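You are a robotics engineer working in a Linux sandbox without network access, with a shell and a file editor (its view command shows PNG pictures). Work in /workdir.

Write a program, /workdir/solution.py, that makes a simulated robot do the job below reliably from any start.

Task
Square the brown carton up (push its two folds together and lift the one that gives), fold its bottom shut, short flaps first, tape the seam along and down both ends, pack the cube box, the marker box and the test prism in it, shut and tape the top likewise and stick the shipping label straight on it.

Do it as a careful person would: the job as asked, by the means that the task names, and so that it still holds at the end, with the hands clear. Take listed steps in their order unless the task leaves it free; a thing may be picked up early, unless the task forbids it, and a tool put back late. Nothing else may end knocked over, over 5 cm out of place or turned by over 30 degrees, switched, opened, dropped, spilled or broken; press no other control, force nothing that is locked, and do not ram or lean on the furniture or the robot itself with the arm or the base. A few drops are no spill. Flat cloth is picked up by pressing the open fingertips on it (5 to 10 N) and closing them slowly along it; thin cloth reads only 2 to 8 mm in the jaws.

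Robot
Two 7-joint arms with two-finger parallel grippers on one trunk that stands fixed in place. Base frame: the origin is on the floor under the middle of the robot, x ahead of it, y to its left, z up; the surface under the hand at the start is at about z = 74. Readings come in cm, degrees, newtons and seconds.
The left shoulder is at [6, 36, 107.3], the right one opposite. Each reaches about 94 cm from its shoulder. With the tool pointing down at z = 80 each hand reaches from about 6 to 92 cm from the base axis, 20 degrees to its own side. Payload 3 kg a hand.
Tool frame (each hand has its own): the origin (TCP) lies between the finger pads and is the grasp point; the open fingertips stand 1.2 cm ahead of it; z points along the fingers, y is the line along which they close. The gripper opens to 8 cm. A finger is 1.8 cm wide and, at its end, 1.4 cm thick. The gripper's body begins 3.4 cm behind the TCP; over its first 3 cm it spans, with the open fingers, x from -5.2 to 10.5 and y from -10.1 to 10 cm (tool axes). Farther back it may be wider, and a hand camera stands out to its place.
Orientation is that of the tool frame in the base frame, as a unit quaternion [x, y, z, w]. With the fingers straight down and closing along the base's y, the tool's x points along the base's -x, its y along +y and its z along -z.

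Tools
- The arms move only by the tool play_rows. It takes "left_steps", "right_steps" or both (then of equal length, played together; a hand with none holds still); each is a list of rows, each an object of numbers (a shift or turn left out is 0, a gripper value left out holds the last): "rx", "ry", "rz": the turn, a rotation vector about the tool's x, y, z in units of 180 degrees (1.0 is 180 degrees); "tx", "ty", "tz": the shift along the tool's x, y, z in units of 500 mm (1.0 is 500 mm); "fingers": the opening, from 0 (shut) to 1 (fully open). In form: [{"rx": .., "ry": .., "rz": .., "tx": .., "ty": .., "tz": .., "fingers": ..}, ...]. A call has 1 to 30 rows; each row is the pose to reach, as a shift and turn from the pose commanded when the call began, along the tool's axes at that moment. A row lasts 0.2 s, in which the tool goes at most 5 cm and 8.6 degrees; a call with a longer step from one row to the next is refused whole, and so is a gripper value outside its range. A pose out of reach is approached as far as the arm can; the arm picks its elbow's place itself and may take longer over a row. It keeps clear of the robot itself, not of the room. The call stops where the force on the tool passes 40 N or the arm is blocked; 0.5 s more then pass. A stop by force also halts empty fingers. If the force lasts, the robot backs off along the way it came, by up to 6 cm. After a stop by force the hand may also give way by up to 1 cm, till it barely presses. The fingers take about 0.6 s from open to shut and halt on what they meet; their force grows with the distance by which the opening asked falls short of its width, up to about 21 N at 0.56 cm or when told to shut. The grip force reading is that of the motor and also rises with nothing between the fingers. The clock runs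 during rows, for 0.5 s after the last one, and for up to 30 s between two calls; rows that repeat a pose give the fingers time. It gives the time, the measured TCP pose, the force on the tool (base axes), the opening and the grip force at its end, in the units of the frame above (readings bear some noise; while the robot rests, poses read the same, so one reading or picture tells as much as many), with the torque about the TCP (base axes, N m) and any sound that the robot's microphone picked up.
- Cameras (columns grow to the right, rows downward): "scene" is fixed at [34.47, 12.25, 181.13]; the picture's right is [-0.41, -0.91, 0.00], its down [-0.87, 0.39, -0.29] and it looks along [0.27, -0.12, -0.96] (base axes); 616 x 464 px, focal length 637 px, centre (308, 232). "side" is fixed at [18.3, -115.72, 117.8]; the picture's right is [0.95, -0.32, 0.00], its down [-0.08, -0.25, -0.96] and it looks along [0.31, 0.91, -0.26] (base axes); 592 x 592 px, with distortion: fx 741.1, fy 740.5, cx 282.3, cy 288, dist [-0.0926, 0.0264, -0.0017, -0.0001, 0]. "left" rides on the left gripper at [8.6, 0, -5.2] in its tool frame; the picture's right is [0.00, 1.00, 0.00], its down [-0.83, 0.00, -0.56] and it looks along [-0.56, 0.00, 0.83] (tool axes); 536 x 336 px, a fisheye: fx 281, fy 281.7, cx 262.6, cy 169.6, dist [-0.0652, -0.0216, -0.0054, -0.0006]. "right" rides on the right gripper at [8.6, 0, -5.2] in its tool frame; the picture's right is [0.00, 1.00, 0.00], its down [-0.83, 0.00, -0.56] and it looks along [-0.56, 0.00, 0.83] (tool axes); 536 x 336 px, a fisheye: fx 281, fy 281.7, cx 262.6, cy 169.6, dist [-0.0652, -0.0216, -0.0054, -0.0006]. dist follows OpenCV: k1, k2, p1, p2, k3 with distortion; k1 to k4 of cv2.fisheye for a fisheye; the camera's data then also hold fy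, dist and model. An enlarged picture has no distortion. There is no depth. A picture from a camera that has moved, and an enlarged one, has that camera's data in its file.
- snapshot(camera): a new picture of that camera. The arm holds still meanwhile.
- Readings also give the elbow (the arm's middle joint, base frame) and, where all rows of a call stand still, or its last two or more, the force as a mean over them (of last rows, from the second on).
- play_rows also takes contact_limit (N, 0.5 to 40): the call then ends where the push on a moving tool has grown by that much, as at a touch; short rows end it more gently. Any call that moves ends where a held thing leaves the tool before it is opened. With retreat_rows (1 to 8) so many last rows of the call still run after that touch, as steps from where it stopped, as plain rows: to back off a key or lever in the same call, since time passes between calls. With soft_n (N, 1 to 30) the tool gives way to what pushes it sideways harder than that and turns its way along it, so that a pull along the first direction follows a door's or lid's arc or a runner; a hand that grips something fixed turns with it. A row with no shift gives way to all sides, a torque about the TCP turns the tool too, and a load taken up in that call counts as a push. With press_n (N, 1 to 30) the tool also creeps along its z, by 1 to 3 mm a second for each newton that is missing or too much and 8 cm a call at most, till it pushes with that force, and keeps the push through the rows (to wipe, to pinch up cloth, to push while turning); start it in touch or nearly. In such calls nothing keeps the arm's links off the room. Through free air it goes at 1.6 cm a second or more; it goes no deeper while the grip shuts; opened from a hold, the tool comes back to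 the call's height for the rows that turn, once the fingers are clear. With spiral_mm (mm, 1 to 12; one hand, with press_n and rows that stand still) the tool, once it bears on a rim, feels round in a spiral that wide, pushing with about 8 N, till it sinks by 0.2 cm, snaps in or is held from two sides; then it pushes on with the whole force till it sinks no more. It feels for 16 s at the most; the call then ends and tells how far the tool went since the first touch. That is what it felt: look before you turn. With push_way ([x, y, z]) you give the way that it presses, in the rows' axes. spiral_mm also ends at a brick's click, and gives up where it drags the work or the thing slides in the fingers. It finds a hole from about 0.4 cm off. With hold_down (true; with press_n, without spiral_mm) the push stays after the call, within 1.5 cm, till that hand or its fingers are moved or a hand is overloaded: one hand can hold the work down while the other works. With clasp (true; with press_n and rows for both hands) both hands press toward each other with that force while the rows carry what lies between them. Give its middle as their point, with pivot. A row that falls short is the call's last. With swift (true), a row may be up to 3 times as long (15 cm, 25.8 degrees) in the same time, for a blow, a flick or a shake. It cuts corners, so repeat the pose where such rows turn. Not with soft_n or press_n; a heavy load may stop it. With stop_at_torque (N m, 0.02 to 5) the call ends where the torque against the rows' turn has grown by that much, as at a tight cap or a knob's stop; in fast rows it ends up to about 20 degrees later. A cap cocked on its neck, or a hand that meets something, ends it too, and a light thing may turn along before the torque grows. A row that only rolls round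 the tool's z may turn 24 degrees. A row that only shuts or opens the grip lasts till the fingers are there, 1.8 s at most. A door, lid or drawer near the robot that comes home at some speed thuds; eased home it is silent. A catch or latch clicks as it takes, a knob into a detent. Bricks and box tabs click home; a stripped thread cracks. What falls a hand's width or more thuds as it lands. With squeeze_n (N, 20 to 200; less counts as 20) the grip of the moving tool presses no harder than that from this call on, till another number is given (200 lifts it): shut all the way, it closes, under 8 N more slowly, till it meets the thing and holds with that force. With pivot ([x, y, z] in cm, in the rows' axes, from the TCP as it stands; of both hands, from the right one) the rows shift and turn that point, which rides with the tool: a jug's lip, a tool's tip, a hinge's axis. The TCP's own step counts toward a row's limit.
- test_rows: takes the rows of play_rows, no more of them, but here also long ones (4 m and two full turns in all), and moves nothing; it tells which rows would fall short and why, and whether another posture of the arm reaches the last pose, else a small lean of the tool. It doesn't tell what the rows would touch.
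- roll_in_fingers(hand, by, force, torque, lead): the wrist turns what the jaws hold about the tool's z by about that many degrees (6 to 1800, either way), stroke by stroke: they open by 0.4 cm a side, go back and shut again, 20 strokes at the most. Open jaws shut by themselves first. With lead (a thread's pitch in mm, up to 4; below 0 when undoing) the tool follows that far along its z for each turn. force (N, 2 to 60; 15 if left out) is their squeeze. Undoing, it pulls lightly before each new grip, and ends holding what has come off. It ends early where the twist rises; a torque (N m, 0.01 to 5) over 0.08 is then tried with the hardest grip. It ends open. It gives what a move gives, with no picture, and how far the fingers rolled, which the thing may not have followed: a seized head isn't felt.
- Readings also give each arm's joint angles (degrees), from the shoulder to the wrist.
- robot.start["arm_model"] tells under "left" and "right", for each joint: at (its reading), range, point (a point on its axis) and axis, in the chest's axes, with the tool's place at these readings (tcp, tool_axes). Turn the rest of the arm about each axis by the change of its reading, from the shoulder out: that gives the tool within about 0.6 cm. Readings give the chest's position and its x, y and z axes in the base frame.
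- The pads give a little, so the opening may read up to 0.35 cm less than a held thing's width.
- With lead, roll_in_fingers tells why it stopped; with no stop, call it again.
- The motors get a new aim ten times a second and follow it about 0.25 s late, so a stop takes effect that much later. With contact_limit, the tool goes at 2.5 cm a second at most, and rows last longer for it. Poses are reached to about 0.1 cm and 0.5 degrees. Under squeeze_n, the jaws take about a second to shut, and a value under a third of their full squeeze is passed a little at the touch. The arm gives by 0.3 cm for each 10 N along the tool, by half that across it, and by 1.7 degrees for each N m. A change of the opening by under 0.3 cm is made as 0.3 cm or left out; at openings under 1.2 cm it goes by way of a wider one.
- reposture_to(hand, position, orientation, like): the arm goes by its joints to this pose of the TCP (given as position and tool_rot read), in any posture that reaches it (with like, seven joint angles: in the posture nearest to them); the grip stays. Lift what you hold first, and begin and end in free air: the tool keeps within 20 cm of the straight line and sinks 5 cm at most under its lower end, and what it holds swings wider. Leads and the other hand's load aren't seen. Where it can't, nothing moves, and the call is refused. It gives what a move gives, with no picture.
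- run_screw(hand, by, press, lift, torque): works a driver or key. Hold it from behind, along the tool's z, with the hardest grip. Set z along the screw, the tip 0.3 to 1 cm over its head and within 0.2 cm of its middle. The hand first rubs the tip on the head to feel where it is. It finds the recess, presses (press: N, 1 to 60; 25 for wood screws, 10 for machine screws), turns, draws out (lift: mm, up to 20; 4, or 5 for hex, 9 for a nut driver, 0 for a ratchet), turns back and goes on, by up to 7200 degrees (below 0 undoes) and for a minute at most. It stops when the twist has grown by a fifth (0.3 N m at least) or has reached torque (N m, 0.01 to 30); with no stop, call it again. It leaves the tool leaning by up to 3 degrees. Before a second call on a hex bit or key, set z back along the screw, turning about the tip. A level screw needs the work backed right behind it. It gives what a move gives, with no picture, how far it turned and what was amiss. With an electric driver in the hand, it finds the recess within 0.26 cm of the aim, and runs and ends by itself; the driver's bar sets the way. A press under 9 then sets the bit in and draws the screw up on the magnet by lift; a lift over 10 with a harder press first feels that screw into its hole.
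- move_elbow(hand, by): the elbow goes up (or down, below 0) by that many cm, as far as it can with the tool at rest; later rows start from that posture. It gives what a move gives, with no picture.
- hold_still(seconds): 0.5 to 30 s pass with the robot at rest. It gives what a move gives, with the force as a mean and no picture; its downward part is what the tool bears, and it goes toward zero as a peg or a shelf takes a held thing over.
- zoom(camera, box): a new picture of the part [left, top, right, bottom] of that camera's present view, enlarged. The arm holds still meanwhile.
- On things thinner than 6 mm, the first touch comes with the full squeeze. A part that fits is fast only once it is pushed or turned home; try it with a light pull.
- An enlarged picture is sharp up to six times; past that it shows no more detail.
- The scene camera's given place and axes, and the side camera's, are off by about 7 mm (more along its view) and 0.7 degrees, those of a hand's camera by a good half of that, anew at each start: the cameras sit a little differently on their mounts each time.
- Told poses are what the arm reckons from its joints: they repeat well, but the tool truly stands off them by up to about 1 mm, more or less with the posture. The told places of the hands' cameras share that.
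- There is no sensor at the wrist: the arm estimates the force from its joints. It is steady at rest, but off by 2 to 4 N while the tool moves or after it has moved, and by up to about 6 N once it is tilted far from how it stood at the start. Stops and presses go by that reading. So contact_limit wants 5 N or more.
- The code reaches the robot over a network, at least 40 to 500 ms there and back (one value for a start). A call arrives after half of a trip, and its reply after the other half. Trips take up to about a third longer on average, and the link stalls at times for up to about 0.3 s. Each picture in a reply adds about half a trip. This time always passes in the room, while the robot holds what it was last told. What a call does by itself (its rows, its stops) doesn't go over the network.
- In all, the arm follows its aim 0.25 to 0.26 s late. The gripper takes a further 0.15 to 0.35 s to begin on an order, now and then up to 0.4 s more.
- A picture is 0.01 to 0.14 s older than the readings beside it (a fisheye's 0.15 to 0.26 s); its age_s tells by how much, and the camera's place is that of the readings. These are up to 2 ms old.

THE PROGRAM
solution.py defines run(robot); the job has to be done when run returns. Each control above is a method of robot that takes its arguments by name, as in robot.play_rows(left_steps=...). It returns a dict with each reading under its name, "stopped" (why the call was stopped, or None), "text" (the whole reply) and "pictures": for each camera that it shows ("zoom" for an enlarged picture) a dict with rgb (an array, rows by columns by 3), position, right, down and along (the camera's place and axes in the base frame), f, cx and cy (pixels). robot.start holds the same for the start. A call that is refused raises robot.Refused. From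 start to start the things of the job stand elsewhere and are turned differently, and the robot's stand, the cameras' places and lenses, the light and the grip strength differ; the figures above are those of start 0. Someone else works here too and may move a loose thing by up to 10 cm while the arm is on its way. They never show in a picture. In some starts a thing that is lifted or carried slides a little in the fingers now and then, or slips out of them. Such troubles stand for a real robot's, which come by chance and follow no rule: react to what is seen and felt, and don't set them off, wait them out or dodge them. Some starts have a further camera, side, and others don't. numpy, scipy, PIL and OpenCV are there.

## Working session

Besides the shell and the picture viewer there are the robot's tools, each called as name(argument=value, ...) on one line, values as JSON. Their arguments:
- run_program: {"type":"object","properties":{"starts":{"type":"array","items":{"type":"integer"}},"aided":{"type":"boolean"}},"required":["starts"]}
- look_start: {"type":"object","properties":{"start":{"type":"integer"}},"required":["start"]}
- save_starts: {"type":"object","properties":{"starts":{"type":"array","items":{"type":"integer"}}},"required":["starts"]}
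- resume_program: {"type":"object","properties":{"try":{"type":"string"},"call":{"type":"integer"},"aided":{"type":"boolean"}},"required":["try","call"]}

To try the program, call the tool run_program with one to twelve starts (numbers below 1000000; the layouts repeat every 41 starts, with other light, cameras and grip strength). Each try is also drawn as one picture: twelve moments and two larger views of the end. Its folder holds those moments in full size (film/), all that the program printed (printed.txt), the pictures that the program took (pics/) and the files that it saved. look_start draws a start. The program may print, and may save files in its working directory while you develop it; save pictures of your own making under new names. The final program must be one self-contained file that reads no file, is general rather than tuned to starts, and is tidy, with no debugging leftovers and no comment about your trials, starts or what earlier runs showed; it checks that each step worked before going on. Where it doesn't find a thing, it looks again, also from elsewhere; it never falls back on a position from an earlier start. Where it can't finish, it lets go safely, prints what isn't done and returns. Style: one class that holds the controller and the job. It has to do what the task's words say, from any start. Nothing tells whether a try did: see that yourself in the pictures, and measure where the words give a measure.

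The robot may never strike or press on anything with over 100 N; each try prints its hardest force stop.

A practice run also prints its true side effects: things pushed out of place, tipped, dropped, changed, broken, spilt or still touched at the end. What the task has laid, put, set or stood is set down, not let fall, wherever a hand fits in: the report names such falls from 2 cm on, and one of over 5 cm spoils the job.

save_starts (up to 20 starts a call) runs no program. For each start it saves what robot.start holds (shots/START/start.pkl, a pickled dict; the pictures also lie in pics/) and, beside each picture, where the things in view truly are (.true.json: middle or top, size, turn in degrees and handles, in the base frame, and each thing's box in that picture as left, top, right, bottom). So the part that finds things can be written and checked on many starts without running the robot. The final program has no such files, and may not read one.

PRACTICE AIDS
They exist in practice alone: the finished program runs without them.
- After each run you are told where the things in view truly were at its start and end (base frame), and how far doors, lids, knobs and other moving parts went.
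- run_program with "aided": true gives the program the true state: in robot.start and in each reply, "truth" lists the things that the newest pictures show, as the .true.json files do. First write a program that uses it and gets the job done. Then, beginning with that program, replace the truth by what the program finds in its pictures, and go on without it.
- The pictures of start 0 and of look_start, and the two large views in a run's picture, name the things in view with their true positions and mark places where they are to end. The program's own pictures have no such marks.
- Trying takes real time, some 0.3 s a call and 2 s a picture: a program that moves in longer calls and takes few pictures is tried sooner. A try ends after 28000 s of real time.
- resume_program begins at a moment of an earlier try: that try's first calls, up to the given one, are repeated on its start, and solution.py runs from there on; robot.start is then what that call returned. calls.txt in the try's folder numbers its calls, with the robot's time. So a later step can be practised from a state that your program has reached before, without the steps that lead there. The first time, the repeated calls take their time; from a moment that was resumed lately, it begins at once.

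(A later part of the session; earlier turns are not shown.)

```bash
cd /workdir && ls && wc -l src/*.py && cat mk && cat aid.py
```

```text
__pycache__
aid.py
dev.py
fl.py
gn.py
kp.py
ks.py
lay.py
lib.py
mk
mont.py
old
ortho.py
pics
plan.py
runs
shots
solution.py
sq.py
src
start0
su.py
v
vt.py
  208 src/a_head.py
  224 src/b_vision.py
  235 src/c_robot.py
  324 src/d_look.py
  187 src/e_square.py
   83 src/f_fold.py
   39 src/g_tape.py
   13 src/y_run.py
 1313 total
#!/usr/bin/env python
"""./mk [first=STAGE] [last=STAGE] [from=RUNDIR:STAGE] [quiet] [final] [extra.py]"""
import sys,glob,base64,pickle,types
o=dict(a.split('=') if '=' in a else (a,1) for a in sys.argv[1:])
src=''.join(open(f).read() for f in sorted(glob.glob('/workdir/src/*.py')))
if 'final' not in o:
    st=None
    if 'from' in o:
        d,s=o['from'].split(':'); d=glob.glob(f'/workdir/runs/{d}*')[0]; S=pickle.load(open(f'{d}/state_{s}.pkl','rb'))
        for c in S['camera'].values(): c.rgb=c.rgb*0
        import zlib
        st=base64.b64encode(zlib.compress(pickle.dumps(S))).decode(); print('resume',d.split('/')[-1],'call',S['ncall'])
    src+=open('/workdir/aid.py').read().replace('base64.b64decode(STATE)','__import__("zlib").decompress(base64.b64decode(STATE))')
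    src+=f'\nFIRST,LAST,STATE,LOUD,LOUDPLAN={o.get("first")!r},{o.get("last")!r},{st!r},{"quiet" not in o},{"plans" in o}\n'
    for k in o:
        if k.endswith('.py'): src+=open('/workdir/'+k).read()
compile(src,'solution.py','exec'); open('/workdir/solution.py','w').write(src)


# ================================================================ development wrapper
import pickle, base64, traceback, time as _time
np.set_printoptions(precision=1, suppress=True, linewidth=200)


class Aid(CartonJob):
    def setup(self):
        self.T, self.ncall, self.saved, self.stage = {}, getattr(self, "ncall", 0), [], ""

    def call(self, control, **a):
        r = CartonJob.call(self, control, **a)
        self.ncall += 1
        for t in r.get("truth") or []:
            self.T[t["name"].replace("brown carton ", "")] = dict(t, n=self.ncall)
        skip = ("stops so far", "stopped in", "time", "left_", "right_", "chest", "left joints", "right joints")
        extra = [l for l in r["text"].split("\n") if not l.startswith(skip)]
        if control in ("play_rows", "reposture_to", "hold_still"):
            line = "%d %s t%.0f " % (self.ncall, control[:4], r["time"]) + " ".join(
                "%s%s F%s g%.2f q%s" % (h[0], self.pose(h)[0], self.force(h), self.opening(h), self.joints(h).round().astype(int)) for h in HANDS)
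            LOG.write(line + (" !%s %s" % (r["stopped"], extra) if r["stopped"] or extra else "") + "\n"); LOG.flush()
            if r["stopped"] or [e for e in extra if "heard" not in e]:
                self.say("! %d %s %s" % (self.ncall, r["stopped"], " ".join(extra)[:160]))
        return r

    def say(self, text, loud=True):
        LOG.write("## " + text + "\n"); LOG.flush()
        if loud: print(text)

    def develop(self, hand, picture):
        view = CartonJob.develop(self, hand, picture)
        self.saved.append((self.ncall, self.stage, hand, picture, {k: v for k, v in self.now.items() if k not in ("pictures", "truth")},
                           {k: t for k, t in self.T.items() if t["n"] == self.ncall}))
        return view

    def plan(self, keep=(), **paths):
        cost, traces = CartonJob.plan(self, keep, **paths)
        self.say("plan %s %.1f %s" % (list(paths), cost, [t[0].round().astype(int) for t in traces.values()]), cost > 12 and LOUDPLAN)
        return cost, traces

    def true_carton(self):
        T = {k: t for k, t in self.T.items() if t["n"] > self.ncall - 3}
        o = ""
        if "brown carton" in T: t = T["brown carton"]; o += "C%s y%.0f t%d " % (t["centre"], t["yaw"], t["tilt"])
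        if "inside" in T: o += "I%s " % T["inside"]["top"]
        o += "w%s " % [T[k + " wall"]["now"] for k in ("left", "right") if k + " wall" in T][:1]
        for e in ("bottom", "top"):
            o += e[0] + ",".join("%.0f" % T[k]["now"] if k in T else "-" for k in (s + " " + e + " flap" for s in ("front", "right", "back", "left"))) + " "
        return o

    def look_at_carton(self, *a, **k):
        try:
            c = CartonJob.look_at_carton(self, *a, **k)
        except RuntimeError:
            self.say("LOST " + self.true_carton()); raise
        self.say("saw %s y%.1f o%.1f f%s s%.2f | %s" % (c.at[:2], c.yaw, c.opening, c.flaps.round(), c.score, self.true_carton()), LOUD)
        return c

    def survey(self):
        CartonJob.survey(self)
        o = "tab %.0f %.0f %.0f leaf %s cam %s %s" % (self.near_edge, self.left_end, self.right_end, self.leaflet and self.leaflet.at[:2],
                                                      self.camera["left"].error, self.camera["right"].error)
        for f, n, dy, per in [(self.carton, "brown carton", 0, 360), (self.gun, "red tape gun", 0, 360), (self.label, "shipping label", -90, 360)] + [
                (self.items.get(n), n, 90 * (n == "test prism"), 180) for n in ITEMS]:
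            t = self.T.get(n)
            o += " %s:" % n[-6:] + ("NONE" if f is None else "-" if t is None else "%s%.0f" % (
                f.at[:2] - np.ravel(t.get("handles", t["centre"]))[:2], wrap(f.yaw - t["yaw"] - dy, per)))
        self.say(o, LOUD)

    def state(self):
        return {k: v for k, v in vars(self).items() if k not in ("robot", "now", "saved", "T")}

    def run(self):
        steps = self.steps(); names = [n for n, _ in steps]
        try:
            for name, step in steps[names.index(FIRST) if FIRST else 0:names.index(LAST) + 1 if LAST else None]:
                self.stage = name; t0 = _time.process_time()
                step()
                pickle.dump(self.state(), open("state_%s.pkl" % name, "wb"))
                self.say("== %s call %d t %.0f cpu %.0f" % (name, self.ncall, self.now["time"], _time.process_time() - t0), LOUD)
        except Exception as e:
            self.say("FAILED in %s call %d: %s" % (self.stage, self.ncall, traceback.format_exc()[-420:] if not isinstance(e, RuntimeError) else e))
            LOG.write(traceback.format_exc()); LOG.flush()
            pickle.dump(self.state(), open("state_failed.pkl", "wb"))
        pickle.dump(self.saved, open("views.pkl", "wb"))


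def run(robot):
    global LOG
    LOG = open("log.txt", "w")
    if STATE:
        job = Aid.__new__(Aid); vars(job).update(pickle.loads(base64.b64decode(STATE))); job.robot, job.now = robot, robot.start
    else:
        job = Aid(robot)
    job.setup()
    job.run()
```

View /workdir/v/a.png

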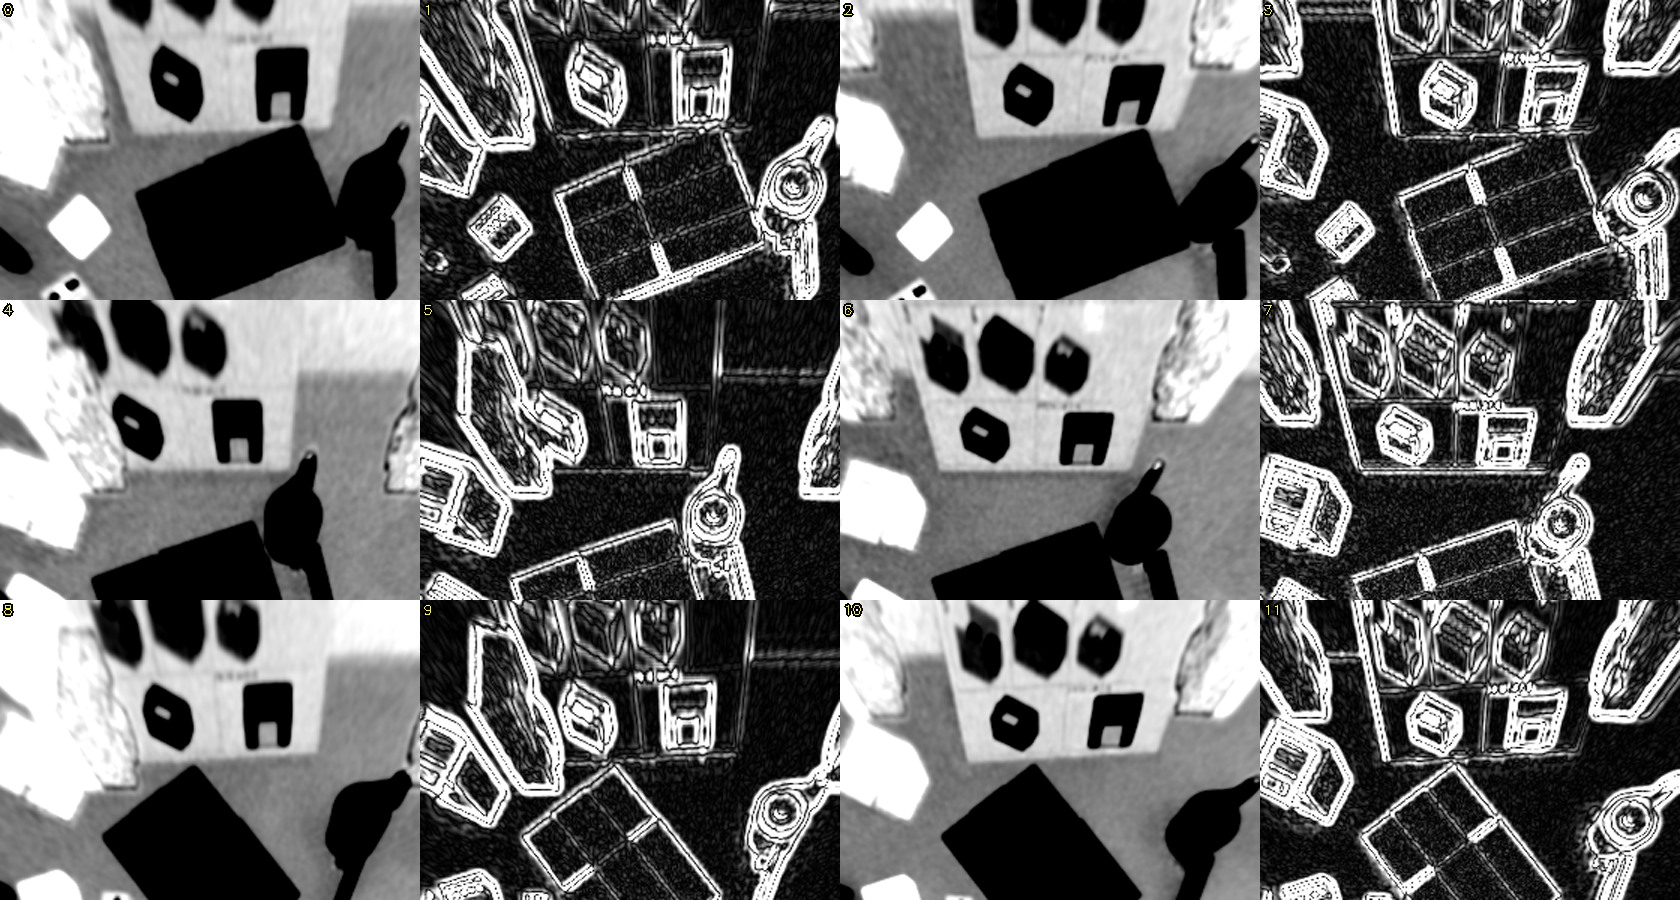

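```bash
cd /workdir && cat src/a_head.py src/b_vision.py
```

```text
"""Erect a carton, pack it, tape it shut and label it, with two arms and their hand cameras.

Lengths are in cm and angles in degrees, in the robot's base frame. A pose is (position, axes).
"""
from types import SimpleNamespace

import cv2
import numpy as np
from scipy.spatial.transform import Rotation

X, Y, Z = np.eye(3)
HANDS = ("left", "right")
TABLE = 74.0
TIP = 1.2  # the fingertips stand this far ahead of the TCP

# The carton: inner length and width, height of its walls, width of its flaps, thickness of the card.
LENGTH, WIDTH, WALL, FLAP, SHORT_FLAP, CARD = 22.0, 16.0, 10.1, 8.0, 7.65, 0.35


# ---------------------------------------------------------------- geometry

def vec(*values):
    return np.array(values, float)


def unit(v):
    return np.asarray(v, float) / np.linalg.norm(v)


def sin(angle):
    return np.sin(np.radians(angle))


def cos(angle):
    return np.cos(np.radians(angle))


def wrap(angle, period=360.0):
    return (angle + period / 2) % period - period / 2


def heading(v):
    return np.degrees(np.arctan2(v[1], v[0]))


def turn(axis, angle):
    return Rotation.from_rotvec(unit(axis) * np.radians(angle)).as_matrix()


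def frame(z, x=None, y=None):
    """Axes with the given z, and with x or y as near as can be to the one given."""
    z = unit(z)
    x = unit(x - z * (x @ z)) if y is None else unit(np.cross(y, z))
    return np.column_stack([x, np.cross(z, x), z])


def leaning(side, lean):
    """Direction of fingers that point down from a hand which leans toward `side`."""
    return -Z * cos(lean) - side * sin(lean)


def shifted(pose, by):
    return (pose[0] + by, *pose[1:])


def angle_between(a, b):
    return np.degrees(np.arccos(np.clip((np.trace(a.T @ b) - 1) / 2, -1, 1)))


def blend(a, b, count):
    """`count` even steps from pose a to pose b."""
    twist = Rotation.from_matrix(a[1].T @ b[1]).as_rotvec()
    return [(a[0] + (b[0] - a[0]) * f, a[1] @ Rotation.from_rotvec(twist * f).as_matrix(), *b[2:])
            for f in np.arange(1, count + 1) / count]


def in_steps(paths, step, swing):
    """Cut paths of equal length, whose poses are reached together, into short steps."""
    out = {hand: [path[0]] for hand, path in paths.items()}
    for i in range(1, len(next(iter(paths.values())))):
        need = max(max(np.linalg.norm(p[i][0] - p[i - 1][0]) / step, angle_between(p[i - 1][1], p[i][1]) / swing)
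                   for p in paths.values())
        for hand, path in paths.items():
            out[hand] += blend(path[i - 1], path[i], max(1, int(np.ceil(need - 1e-3))))
    return out


def block(middle, axes, size):
    """A cuboid, as an obstacle."""
    return np.asarray(middle, float), axes, np.asarray(size, float) / 2


def corners(box):
    signs = np.array([(i, j, k) for i in (-1, 1) for j in (-1, 1) for k in (-1, 1)])
    return box[0] + (signs * box[2]) @ box[1].T


def distance_to(points, box):
    d = np.abs((points - box[0]) @ box[1]) - box[2]
    return np.linalg.norm(np.maximum(d, 0), axis=-1) + np.minimum(d.max(-1), 0)


def place(x, y, yaw, **more):
    """Where a thing stands on the table."""
    axes = turn(Z, yaw)
    return SimpleNamespace(at=vec(x, y, TABLE), yaw=yaw, axes=axes, u=axes[:, 0], v=axes[:, 1], **more)


# ---------------------------------------------------------------- kinematics

# Spheres (place in the tool frame, radius) that cover the hand; the last four stand for what it holds.
HAND_BALLS = [((0, 0, -13), 4.5), ((0, -6, -12.5), 3), ((0, -7.3, -6.7), 3.4), ((0, -2.5, -6.7), 3.4),
              ((0, 2.5, -6.7), 3.4), ((0, 7.3, -6.7), 3.4), ((9.3, 0, -6.3), 1.9), ((5.5, 0, -8), 1.2),
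              ((-3.6, 0, -6.2), 2.1), ((0, -3.6, -1), 2.2), ((0, 3.6, -1), 2.2)] + [((0, 0, -1), 2)] * 4
LINK_BALLS = 14


def arm_model(data, origin, axes):
    """Joint axes of one arm in the base frame, and spheres that cover its links."""
    point = np.array(data["point"]) @ axes + origin
    axis = np.array([unit(a) for a in data["axis"]]) @ axes
    tcp = np.array(data["tcp"]) @ axes + origin
    tool = Rotation.from_matrix((np.array(data["tool_axes"]) @ axes).T).as_matrix()
    fore, bulge = axis[4] * np.sign(axis[4] @ (point[4] - point[3])), -axis[5]
    balls = [(1, point[1] + 5.5 * axis[1], 6.5), (1, point[1] - 5.5 * axis[1], 6.5), (1, (point[1] + point[2]) / 2, 6),
             (2, point[2], 6), (2, point[3] + 5.5 * axis[3], 6.2), (3, point[3] - 5.5 * axis[3], 6.2),
             (3, point[4] - 36 * fore, 6), (4, point[4] - 27 * fore, 6), (4, point[4] - 19 * fore + 3 * bulge, 5.5),
             (4, point[4] - 10 * fore + 8 * bulge, 4), (4, point[4] + 8 * bulge, 5), (5, point[4], 5.5),
             (5, tcp - 24.5 * tool[:, 2], 5), (5, tcp - 18.5 * tool[:, 2], 5)]
    balls += [(6, tcp + tool @ at, radius) for at, radius in HAND_BALLS]
    link, ball, radius = map(np.array, zip(*balls))
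    return SimpleNamespace(zero=np.array(data["at"]), limits=np.array(data["range"]), point=point, axis=axis,
                           skew=np.array([np.cross(np.eye(3), a) for a in axis]), tcp=tcp, tool=tool,
                           link=link, ball=ball, radius=radius.astype(float))


def chain(arm, q):
    """Turn and shift of each link, for many postures at once."""
    a = np.radians(q - arm.zero)[:, :, None, None]
    own = np.eye(3) + np.sin(a) * arm.skew + (1 - np.cos(a)) * (arm.skew @ arm.skew)
    offset = arm.point - (own @ arm.point[:, :, None])[..., 0]
    axes, shift = own.copy(), offset.copy()
    for i in range(1, 7):
        shift[:, i] = shift[:, i - 1] + (axes[:, i - 1] @ offset[:, i, :, None])[..., 0]
        axes[:, i] = axes[:, i - 1] @ own[:, i]
    return axes, shift


def tool_pose(arm, q):
    axes, shift = chain(arm, q[None])
    return axes[0, 6] @ arm.tcp + shift[0, 6], axes[0, 6] @ arm.tool


def arm_balls(arm, q):
    axes, shift = chain(arm, q.reshape(-1, 7))
    balls = (axes[:, arm.link] @ arm.ball[:, :, None])[..., 0] + shift[:, arm.link]
    return balls.reshape(*q.shape[:-1], -1, 3)


def solve(arm, q, pose, rounds=3):
    """Least joint motions that take the postures q to the pose, and how far each falls short."""
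    for _ in range(rounds):
        axes, shift = chain(arm, q)
        tcp = axes[:, 6] @ arm.tcp + shift[:, 6]
        point, axis = (axes @ arm.point[:, :, None])[..., 0] + shift, (axes @ arm.axis[:, :, None])[..., 0]
        twist = Rotation.from_matrix(pose[1] @ (axes[:, 6] @ arm.tool).transpose(0, 2, 1)).as_rotvec()
        error = np.hstack([(pose[0] - tcp) / 30, twist])
        size = np.linalg.norm(error, axis=1)
        error *= np.minimum(1, 0.4 / (size + 1e-9))[:, None]
        jac = np.concatenate([np.cross(axis, tcp[:, None] - point) / 30, axis], 2)
        change = jac @ np.linalg.solve(jac.transpose(0, 2, 1) @ jac + 1e-3 * np.eye(6), error[..., None])
        q = np.clip(q + np.degrees(change[..., 0]), *arm.limits.T)
    return q, size * 30


def postures(arm, pose, near):
    """Distinct postures that reach the pose."""
    random = np.random.default_rng(0)
    q = arm.limits.mean(1) + random.uniform(-0.45, 0.45, (200, 7)) * np.ptp(arm.limits, axis=1)
    q[:, 3] = random.uniform(70, 150, len(q))
    q[:40] = near + random.normal(0, 1, (40, 7)) * np.linspace(0, 40, 40)[:, None]
    q, short = solve(arm, q, pose, 30)
    q = q[short < 0.05]
    return q[np.sort(np.unique(np.round(q / 14), axis=0, return_index=True)[1])]


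def follow(arm, q, poses):
    """How the postures q go along the poses, and how far each falls short at worst."""
    trace, worst = [], np.zeros(len(q))
    for pose in poses:
        q, short = solve(arm, q, pose)
        trace.append(q)
        worst = np.maximum(worst, short)
    return np.array(trace), worst


def ball_gap(a, a_radius, b, b_radius):
    """Gaps between two sets of spheres, pair by pair."""
    squared = (a * a).sum(-1)[..., None] + (b * b).sum(-1)[..., None, :] - 2 * a @ np.swapaxes(b, -1, -2)
    return np.sqrt(np.maximum(squared, 0)) - a_radius[:, None] - b_radius


def hand_gap(poses, boxes):
    """Least gap between a hand at these poses and the boxes."""
    at, radius = map(np.array, zip(*HAND_BALLS[:9], HAND_BALLS[-1]))
    balls = np.array([pose[0] + at @ pose[1].T for pose in poses])
    return min((distance_to(balls, box) - radius).min() for box in boxes)


# ---------------------------------------------------------------- pictures

def project(view, points):
    """Pixels of points in a view, which is a pinhole or a fisheye picture."""
    x, y, z = np.moveaxis((points - view.position) @ view.axes, -1, 0)
    if view.dist is None:
        scale = 1 / np.maximum(z, 0.5)
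    else:
        off = np.hypot(x, y) + 1e-9
        theta = np.minimum(np.arctan2(off, z), 1.4)
        scale = theta * np.polyval([*view.dist[::-1], 1], theta ** 2) / off
    return np.stack([x * scale, y * scale], -1) * view.focal + view.centre


def on_level(view, pixels, z):
    """Points at height z that these pixels of a pinhole view show."""
    flat = (np.asarray(pixels, float) - view.centre) / view.focal
    rays = np.concatenate([flat, np.ones_like(flat[..., :1])], -1) @ view.axes.T
    return view.position + rays * (z - view.position[2]) / rays[..., 2:]


def sample(image, pixels, outside=0.0):
    pixels = pixels.astype(np.float32)
    return cv2.remap(image, pixels[..., 0], pixels[..., 1], cv2.INTER_LINEAR, borderValue=outside)


def tones(rgb, table):
    """Redness, blueness and lightness of each pixel, as logarithms against the table's colour."""
    level = np.log((cv2.GaussianBlur(rgb.astype(np.float32), (0, 0), 0.8) + 4) / (table + 4).astype(np.float32))
    return level[..., 0] - level[..., 1], level[..., 2] - level[..., 1], level[..., 1]


COLOURS = {
    "brown": lambda r, b, light: (r - b > 0.15) & (r < 0.55) & (b > -0.9) & (b < -0.06),
    "red": lambda r, b, light: (r > 0.4) & (b > -0.2) & (light > -2),
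    "yellow": lambda r, b, light: (b < -0.65) & (r < 0.38) & (light > -1),
    "blue": lambda r, b, light: (b - r > 0.38) & (light > -2),
    "dark": lambda r, b, light: (light < -0.7) & (b - r > 0.02) & (b - r < 0.5),
    "white": lambda r, b, light: (b - r > 0.055) & (b - r < 0.3) & (light > -0.7),
    "pale": lambda r, b, light: (b - r > 0.035) & (light > -0.7),
}


def colour_mask(view, *names):
    return np.any([COLOURS[name](*view.tones) for name in names], axis=0).astype(np.uint8)


def blobs(mask, least):
    """The pixels of each patch of at least that size, largest first."""
    _, labels, stats, _ = cv2.connectedComponentsWithStats(mask)
    order = 1 + np.argsort(-stats[1:, cv2.CC_STAT_AREA])
    return [np.argwhere(labels == i)[:, ::-1] for i in order if stats[i, cv2.CC_STAT_AREA] >= least]


def draw(view, hulls):
    """The share of each pixel that the convex polygons cover."""
    height, width = view.hidden.shape
    image = np.zeros((2 * height, 2 * width), np.uint8)
    for hull in hulls:
        cv2.fillConvexPoly(image, np.int32(np.clip(hull * 2 + 0.5, -9000, 9000) * 16), 255, shift=4)
    return cv2.resize(image, (width, height), interpolation=cv2.INTER_AREA).astype(np.float32) / 255


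def outline(view, solids):
    """The picture of a union of convex solids, and points on its rim: two vertices, a share, a normal."""
    pixels = project(view, np.vstack(solids))
    hulls, first = [], 0
    for solid in solids:
        own = np.float32(pixels[first:first + len(solid)])
        hulls.append(first + cv2.convexHull(own, returnPoints=False)[:, 0])
        first += len(solid)
    drawn = draw(view, [pixels[hull] for hull in hulls])
    a, b = np.concatenate(hulls), np.concatenate([np.roll(hull, -1) for hull in hulls])
    counts = np.minimum(np.linalg.norm(pixels[b] - pixels[a], axis=1) / 3 + 0.5, 300).astype(int)
    share = np.concatenate([(np.arange(n) + 0.5) / max(n, 1) for n in counts])[:, None]
    a, b = np.repeat(a, counts), np.repeat(b, counts)
    edge = pixels[b] - pixels[a]
    normal = edge[:, ::-1] * (1, -1) / np.linalg.norm(edge, axis=1, keepdims=True)
    at = pixels[a] + edge * share
    keep = np.zeros(len(at), bool)
    if len(at):
        keep = (sample(drawn, (at + 2 * normal)[None])[0] < 0.3) & (sample(view.hidden, at[None], 1.0)[0] < 0.5)
    return drawn, at[keep], a[keep], b[keep], share[keep], normal[keep]


def fit(views, masks, model, start, spread, reaches=(3, 3, 3, 2, 2, 1.2, 1.2, 0.7, 0.7, 0.5, 0.5)):
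    """Fit a model's outline to masks; gives its values and the share of the rim that then agrees.

    model(values, view) gives convex solids; `spread` is how far each value may be from `start`.
    """
    start, spread = np.asarray(start, float), np.asarray(spread, float)
    values, agree = start.copy(), 0.0
    for reach in reaches:
        rows, misses = [], []
        for view, mask in zip(views, masks):
            solids = model(values, view)
            drawn, at, a, b, share, normal = outline(view, solids)
            if len(at) < 8:
                continue
            points = np.vstack(solids)
            scale = view.focal[0] / np.mean((points - view.position) @ view.axes[:, 2])
            offsets = np.linspace(-reach, reach, 21) * scale
            lines = at[:, None] + normal[:, None] * offsets[:, None]
            misses.append(sample((mask - drawn) * (1 - view.hidden), lines).mean(1) * 2 * reach)
            pixels, slopes = project(view, points), []
            for nudge in np.eye(len(values)) * 0.02:
                moved = (project(view, np.vstack(model(values + nudge, view))) - pixels) / 0.02 / scale
                slopes.append(((moved[a] * (1 - share) + moved[b] * share) * normal).sum(1))
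            rows.append(np.transpose(slopes))
        if not rows:
            return start, 0.0
        rows, misses = np.vstack(rows), np.concatenate(misses)
        weight = 1 / (1 + (misses / (0.3 * reach if reach < 1 else reach)) ** 2) ** 2 / reach ** 2
        values += np.linalg.solve((rows.T * weight) @ rows + np.diag(spread ** -2),
                                  (rows.T * weight) @ misses + (start - values) / spread ** 2)
        agree = np.mean(np.abs(misses) < 0.6 * reach)
    return values, agree


def resampled(view, axes, focal, centre, size):
    """The view as a pinhole camera at the same place would see it."""
    new = SimpleNamespace(**{**vars(view), "axes": axes, "focal": vec(focal, focal), "centre": centre, "dist": None})
    flat = (np.stack(np.meshgrid(np.arange(size[0]), np.arange(size[1])), -1) - centre) / focal
    pixels = project(view, view.position + 50 * (flat @ axes[:, :2].T + axes[:, 2]))
    new.rgb, new.tones = sample(view.rgb, pixels), [sample(tone, pixels) for tone in view.tones]
    new.hidden = sample(view.hidden, pixels, 1.0)
    return new


def close_up(view, point, radius, size=220):
    """A square view of the ball of that radius round the point."""
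    way = point - view.position
    focal = size / 2 * np.linalg.norm(way) / radius
    return resampled(view, frame(way, x=view.axes[:, 0]), focal, vec(size, size) / 2, (size, size))


def overhead(view):
    """A view straight down in which a pixel shows the same spot of the table for every camera."""
    centre = (view.position[:2] - (15, -90))[::-1] * 3
    return resampled(view, np.column_stack([-Y, -X, -Z]), 3 * (view.position[2] - TABLE), (480, 330) - centre, (480, 330))


# ---------------------------------------------------------------- shapes, as lists of convex solids

def cuboid(low, high):
    return corners(block(np.add(low, high) / 2, np.eye(3), np.subtract(high, low)))


def disc(x, y, radius, *heights):
    return np.array([(x + radius * cos(a), y + radius * sin(a), z) for a in range(0, 360, 15) for z in heights])


def standing_at(solids, x, y, yaw):
    axes = turn(Z, yaw)
    return [solid @ axes.T + (x, y, TABLE) for solid in solids]


OPEN, SHUT = (0, 0, 0, 0), (90, 90, 90, 90)


def carton_shape(opening, lower, upper):
    """Walls and flaps about the carton's middle: x along it, y across, z toward the upper flaps.

    Walls count from the one at -y, anticlockwise; a flap's angle is 90 when it is folded shut.
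    """
    slant = WIDTH * vec(cos(opening), sin(opening), 0) / 2
    ends = [i * LENGTH / 2 * X + j * slant for i, j in ((-1, -1), (1, -1), (1, 1), (-1, 1))]
    solids = []
    for i in range(4):
        a, b = ends[i], ends[(i + 1) % 4]
        along = (b - a) / (LENGTH, WIDTH)[i % 2]
        out, half, width = vec(along[1], -along[0], 0), WALL / 2 - CARD * (i % 2), (FLAP, SHORT_FLAP)[i % 2]
        solids.append(np.array([p + out * d + Z * z for p in (a, b) for d in (0, CARD) for z in (-half, half)]))
        for sign, angle in ((-1, lower[i]), (1, upper[i])):
            way, face = sign * Z * cos(angle) - out * sin(angle), out * cos(angle) + sign * Z * sin(angle)
            solids.append(np.array([p + sign * half * Z + way * r + face * d for p in (a + 0.3 * along, b - 0.3 * along)
                                    for r in (0, width) for d in (0, CARD)]))
    return solids


def lying_shape(opening, far=OPEN):
    """The carton on its long wall, about the middle of that wall on the table."""
    lift = vec(WIDTH / 2 * cos(opening), 0, WIDTH / 2 * sin(opening) + CARD)
    return [solid[:, [0, 2, 1]] + lift for solid in carton_shape(opening, OPEN, far)]


def upright_shape(opening, lower, upper):
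    """The carton on its lower flaps, about the spot of the table under its middle."""
    return [solid + Z * (hinge_height(lower) - WALL / 2) for solid in carton_shape(opening, lower, upper)]


def hinge_height(lower):
    """Height of the upper long flaps' folds above the table."""
    return WALL + (CARD if lower == SHUT else FLAP + 0.1)


# Each item: length, width, height, colours, shape.
ITEMS = {
    "marker box": (9.0, 4.6, 3.4, ("blue",), [cuboid((-4.5, -2.3, 0), (4.5, 2.3, 3.4))]),
    "test prism": (10.0, 4.2, 3.6, ("yellow",),
                   [np.array([(x, 2.1 * cos(a), 1.8 + 2.1 * sin(a)) for x in (-5, 5) for a in range(0, 360, 60)])]),
    "cube box": (8.2, 5.4, 3.0, ("white",), [cuboid((-4.1, -2.7, 0), (4.1, 2.7, 3.0))]),
}

# The tape gun's frame has its origin in the handle's middle, x toward the nose and z along the roller.
GUN_LEVEL = 2.9
GUN_RED = [cuboid((-6.3, -1, GUN_LEVEL - 1.35), (6.3, 1, GUN_LEVEL + 1.35)), disc(12.3, 2.8, 3.4, 2 * GUN_LEVEL)]
ROLLER, ROLLER_RADIUS = vec(23.4, -3.45, 0), 1.3
GUN_GRIP = vec(5, 0, 0.3), frame(leaning(-X, 12), x=-X)


def gun_boxes(gun):
    """The lying gun as obstacles: handle, roll and nose."""
    parts = (((0, 0, 2.3), 0, (13, 2.4, 4.6)), ((12.6, 2.7, 2.9), 0, (10, 10, 5.8)), ((12.6, 2.7, 2.9), 45, (10, 10, 5.8)),
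             ((20.7, -1.8, 2.9), -25, (9, 3.6, 5.8)))
    return [block(gun.at + gun.axes @ at, gun.axes @ turn(Z, yaw), size) for at, yaw, size in parts]


# The label lies on its feeder with its free end toward +x; the leaflet leans back toward +x.
LABEL_LENGTH, LABEL_WIDTH, FEEDER_HEIGHT = 11.4, 7.6, 7.5
LABEL_SHAPE = [cuboid((-LABEL_LENGTH / 2, -LABEL_WIDTH / 2, FEEDER_HEIGHT), (LABEL_LENGTH / 2, LABEL_WIDTH / 2, FEEDER_HEIGHT))]
LEAFLET = block((7.65, 0, 13.25), turn(Y, 30), (0.4, 42, 30.6))
```

```bash
cd /workdir && cat src/c_robot.py
```

```text
def other(hand):
    return HANDS[hand == "left"]


class CartonJob:
    """The controller of both arms, and the job."""

    def __init__(self, robot):
        self.robot, self.now = robot, robot.start
        origin, axes = np.array(self.now["chest position"]), np.array(self.now["chest axes"])
        self.arm = {hand: arm_model(self.now["arm_model"][hand], origin, axes) for hand in HANDS}
        self.aim = {hand: self.pose(hand) for hand in HANDS}
        self.camera = {hand: self.camera_of(hand, self.now["pictures"][hand]) for hand in HANDS}
        self.trunk = block(origin * (1, 1, 0.5), np.eye(3), (26, 86, origin[2]))
        self.things = {}
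        self.near_edge, self.right_end, self.left_end = 20.0, -90.0, 70.0
        self.gun = self.gun_home = self.carton = self.label = self.leaflet = self.station = None
        self.items = {}
        self.held = dict.fromkeys(HANDS)

    # ------------------------------------------------------------ readings and plain moves

    def call(self, control, **arguments):
        reply = getattr(self.robot, control)(**arguments)
        if "left_position" in reply:
            self.now = reply
        return reply

    def pose(self, hand):
        return vec(*self.now[hand + "_position"]), Rotation.from_quat(self.now[hand + "_tool_rot"]).as_matrix()

    def joints(self, hand):
        return vec(*self.now[hand + "_joint angles"])

    def force(self, hand):
        return vec(*self.now.get(hand + "_mean force", self.now[hand + "_force"]))

    def opening(self, hand):
        return self.now[hand + "_grip_width"]

    def wait(self, seconds):
        self.call("hold_still", seconds=seconds)

    def try_move(self, step=3.5, swing=7.5, rest=2, options=None, **paths):
        """Take the hands through poses, each with an opening or not; gives the reason if they stopped."""
        count = max(len(path) for path in paths.values())
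        paths = {hand: [self.aim[hand], *path] + [path[-1]] * (count - len(path)) for hand, path in paths.items()}
        rows = {hand: path[1:] + path[-1:] * rest for hand, path in in_steps(paths, step, swing).items()}
        while any(rows.values()):
            size = min(next((i for i, row in enumerate(path[:30]) if angle_between(self.aim[hand][1], row[1]) > 160),
                            min(len(path), 30)) for hand, path in rows.items())
            steps = {hand + "_steps": [self.row(hand, *row) for row in path[:size]] for hand, path in rows.items()}
            reply = self.call("play_rows", **steps, **(options or {}))
            for hand, path in rows.items():
                self.aim[hand], rows[hand] = path[size - 1][:2], path[size:]
            trouble = reply["stopped"] or ("a pose is out of reach" if "out of reach" in reply["text"] else None)
            if trouble:
                self.aim.update({hand: self.pose(hand) for hand in rows})
                return trouble
        return None

    def move(self, **arguments):
        trouble = self.try_move(**arguments)
        if trouble:
            raise RuntimeError(f"a move was stopped ({trouble})")

    def row(self, hand, position, axes, opening=None):
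        start, start_axes = self.aim[hand]
        shift = start_axes.T @ (position - start) / 50
        twist = Rotation.from_matrix(start_axes.T @ axes).as_rotvec() / np.pi
        row = dict(zip(("tx", "ty", "tz", "rx", "ry", "rz"), map(float, (*shift, *twist))))
        return row if opening is None else {**row, "fingers": float(opening) / 8}

    def grip(self, **openings):
        self.move(**{hand: [(*self.aim[hand], opening)] for hand, opening in openings.items()})

    def withdraw(self, step=2.5, **shifts):
        self.move(step=step, rest=0, **{hand: [shifted(self.aim[hand], by)] for hand, by in shifts.items()})

    # ------------------------------------------------------------ choosing postures and getting there

    def boxes(self, *without):
        return [box for name, boxes in self.things.items() if name not in without for box in boxes]

    def room_gap(self, hand, q, count=None, past_other=False):
        """Least gap to the room of the first `count` spheres of the arm, for each posture."""
        arm = self.arm[hand]
        balls, radius = arm_balls(arm, q)[..., :count, :], arm.radius[:count]
        gap = np.minimum(self.left_end + 8 - balls[..., 1], balls[..., 2] - TABLE)
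        for box in self.boxes():
            gap = np.minimum(gap, distance_to(balls, box))
        gap[..., 8:] = np.minimum(gap[..., 8:], distance_to(balls[..., 8:, :], self.trunk))
        gap = (gap - radius).min(-1)
        if count is None:
            gap = np.minimum(gap, 2 + ball_gap(balls[..., 16:, :], radius[16:], balls[..., :8, :], radius[:8]).min((-1, -2)))
        if past_other:
            second = self.arm[other(hand)]
            fixed = arm_balls(second, self.joints(other(hand)))
            gap = np.minimum(gap, ball_gap(balls, radius, fixed, second.radius).min((-1, -2)) - 1.5)
        return gap

    def ways(self, hand, poses, start=None):
        """The best joint traces along the poses, and their costs."""
        arm, now = self.arm[hand], self.joints(hand)
        q = postures(arm, poses[0], now) if start is None else start[None]
        if not len(q):
            return np.tile(now, (len(poses), 1, 1)), vec(1e4)
        trace, short = follow(arm, q, poses)
        margin = np.minimum(trace - arm.limits[:, 0], arm.limits[:, 1] - trace).min((0, 2))
        speed = np.abs(np.diff(trace, axis=0, prepend=trace[:1])).max((0, 2))
        gap = self.room_gap(hand, trace, LINK_BALLS).min(0)
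        cost = (np.maximum(4 - gap, 0) ** 2 + np.maximum(4 - margin / 5, 0) ** 2 + np.maximum(speed / 5 - 3, 0) ** 2
                + 100 * np.maximum(short - 0.3, 0) + np.abs(q - now) @ (1, 1, 1, 0.5, 0.6, 0.5, 0.3) / 150)
        best = np.argsort(cost)[:14]
        return trace[:, best], cost[best]

    def plan(self, keep=(), **paths):
        """The cost of the best postures from which the hands can follow the paths, and those postures.

        Hands named in `keep` begin in the posture that they have.
        """
        count = max(len(path) for path in paths.values())
        poses = in_steps({hand: list(path) + [path[-1]] * (count - len(path)) for hand, path in paths.items()}, 4.5, 9)
        found = {hand: self.ways(hand, path, self.joints(hand) if hand in keep else None) for hand, path in poses.items()}
        if len(found) == 1:
            (hand, (trace, cost)), = found.items()
            return cost[0], {hand: trace[:, 0]}
        (left, left_cost), (right, right_cost) = found["left"], found["right"]
        some = np.linspace(0, len(left) - 1, min(len(left), 16)).astype(int)
        gap = ball_gap(arm_balls(self.arm["left"], left[some])[:, :, None], self.arm["left"].radius,
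                       arm_balls(self.arm["right"], right[some])[:, None], self.arm["right"].radius)
        gap[..., LINK_BALLS:, LINK_BALLS:] = 99
        cost = left_cost[:, None] + right_cost + np.maximum(5 - gap.min((0, 3, 4)), 0) ** 2
        i, j = np.unravel_index(cost.argmin(), cost.shape)
        return cost[i, j], {"left": left[:, i], "right": right[:, j]}

    def prepare(self, *choices, keep=()):
        """Bring the hands to the start of the best of these sets of paths; gives its number."""
        plans = [self.plan(keep, **paths) for paths in choices]
        best = int(np.argmin([cost for cost, _ in plans]))
        cost, traces = plans[best]
        if cost > 60:
            raise RuntimeError("the arms have no posture for the next move")
        goals = {hand: trace[0] for hand, trace in traces.items() if hand not in keep}
        if len(traces) == 1:
            (hand, trace), = traces.items()
            if self.room_gap(hand, trace, past_other=True).min() < min(3, self.room_gap(hand, trace).min()):
                self.retire(other(hand))
        self.travel(**goals)
        for hand in goals:
            self.aim[hand] = self.pose(hand)
        return best

    def route(self, hand, goal):
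        """Postures by way of which the arm gets to the goal clear of everything, or None."""
        arm, start, random = self.arm[hand], self.joints(hand), np.random.default_rng(1)
        ends = self.room_gap(hand, np.array([start, goal]), past_other=True)
        if ends[1] < min(0.5, self.room_gap(hand, goal[None])[0]):
            return None
        knots = np.linspace(start, goal, 4)[None]
        for scatter in (0, 25, 15, 40, 15, 8):
            knots = np.repeat(knots, 100 if scatter else 1, 0)
            knots[1:, 1:3] += scatter * (random.normal(size=(len(knots) - 1, 2, 7)) * 0.6
                                         + random.normal(size=(len(knots) - 1, 1, 7)) * 0.8) * vec(1, 0.7, 1, 0.7, 1, 1, 1)
            knots[:, 1:3] = np.clip(knots[:, 1:3], arm.limits[:, 0] + 5, arm.limits[:, 1] - 5)
            q = np.concatenate([np.linspace(knots[:, i], knots[:, i + 1], 9, axis=1) for i in range(3)], 1)
            way = np.cumsum(np.abs(np.diff(q, axis=1, prepend=q[:, :1])).max(2), 1)
            wanted = np.minimum(3.5, np.minimum(ends[0] + way / 20, ends[1] + (way[:, -1:] - way) / 20))
            lack = np.maximum(wanted - self.room_gap(hand, q, past_other=True), 0).max(1)
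            best = np.argmin(lack * 100 + way[:, -1])
            knots = knots[best:best + 1]
            if lack[best] < 0.5:
                return knots[0] if scatter else knots[0, ::3]
        return knots[0] if lack[best] < 2 else None

    def travel(self, **goals):
        """Bring the arms into these postures, one after the other."""
        goals, retired = dict(goals), False
        while goals:
            for hand, goal in goals.items():
                knots = self.route(hand, goal)
                if knots is not None:
                    for a, b in zip(knots, knots[1:]):
                        self.swing(hand, a, b)
                    del goals[hand]
                    break
            else:
                if retired:
                    raise RuntimeError("an arm finds no clear way")
                self.retire(other(next(iter(goals))))
                retired = True

    def swing(self, hand, a, b):
        """Go by the joints from posture a to b, in legs that keep near a straight line."""
        arm = self.arm[hand]
        points = [tool_pose(arm, q)[0] for q in (a, (a + b) / 2, b)]
        bow = np.linalg.norm(points[1] - (points[0] + points[2]) / 2)
        if bow > 6 or points[1][2] < min(points[0][2], points[2][2]) - 2 or np.abs(b - a)[:6].max() > 80:
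            self.swing(hand, a, (a + b) / 2)
            self.swing(hand, (a + b) / 2, b)
        elif np.abs(b - self.joints(hand)).max() > 0.7:
            position, axes = tool_pose(arm, b)
            reply = self.call("reposture_to", hand=hand, position=position.tolist(), like=b.tolist(),
                              orientation=Rotation.from_matrix(axes).as_quat().tolist())
            self.aim[hand] = self.pose(hand)
            if reply["stopped"]:
                raise RuntimeError(f"an arm was stopped on its way ({reply['stopped']})")

    def lookout(self, hand, target):
        """A pose, out of the other hand's way, whose camera looks at the target."""
        side = unit(vec(-16, 26 if hand == "left" else -26, 0))
        return vec(*target[:2], TABLE + 41) + side * 27, frame(leaning(side, 8), x=side)

    def lookout_posture(self, hand, target):
        arm = self.arm[hand]
        q = postures(arm, self.lookout(hand, target), arm.zero)
        cost = np.abs(q - arm.zero) @ (1, 1, 1, 0.5, 1, 0.5, 0.3) + 20 * np.maximum(4 - self.room_gap(hand, q), 0) ** 2
        return q[cost.argmin()]

    def retire(self, hand):
        knots = self.route(hand, self.lookout_posture(hand, self.station.at))
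        if knots is None:
            raise RuntimeError(f"the {hand} arm finds no way back")
        for a, b in zip(knots, knots[1:]):
            self.swing(hand, a, b)

    def carry(self, hand, name=None, balls=()):
        """Note what the hand holds, with spheres (place in the tool frame, radius) that cover it."""
        arm = self.arm[hand]
        self.held[hand] = name
        for i, (at, radius) in enumerate((list(balls) + HAND_BALLS[-4:])[:4]):
            arm.ball[i - 4], arm.radius[i - 4] = arm.tcp + arm.tool @ at, radius
        self.things.pop(name, None)
```

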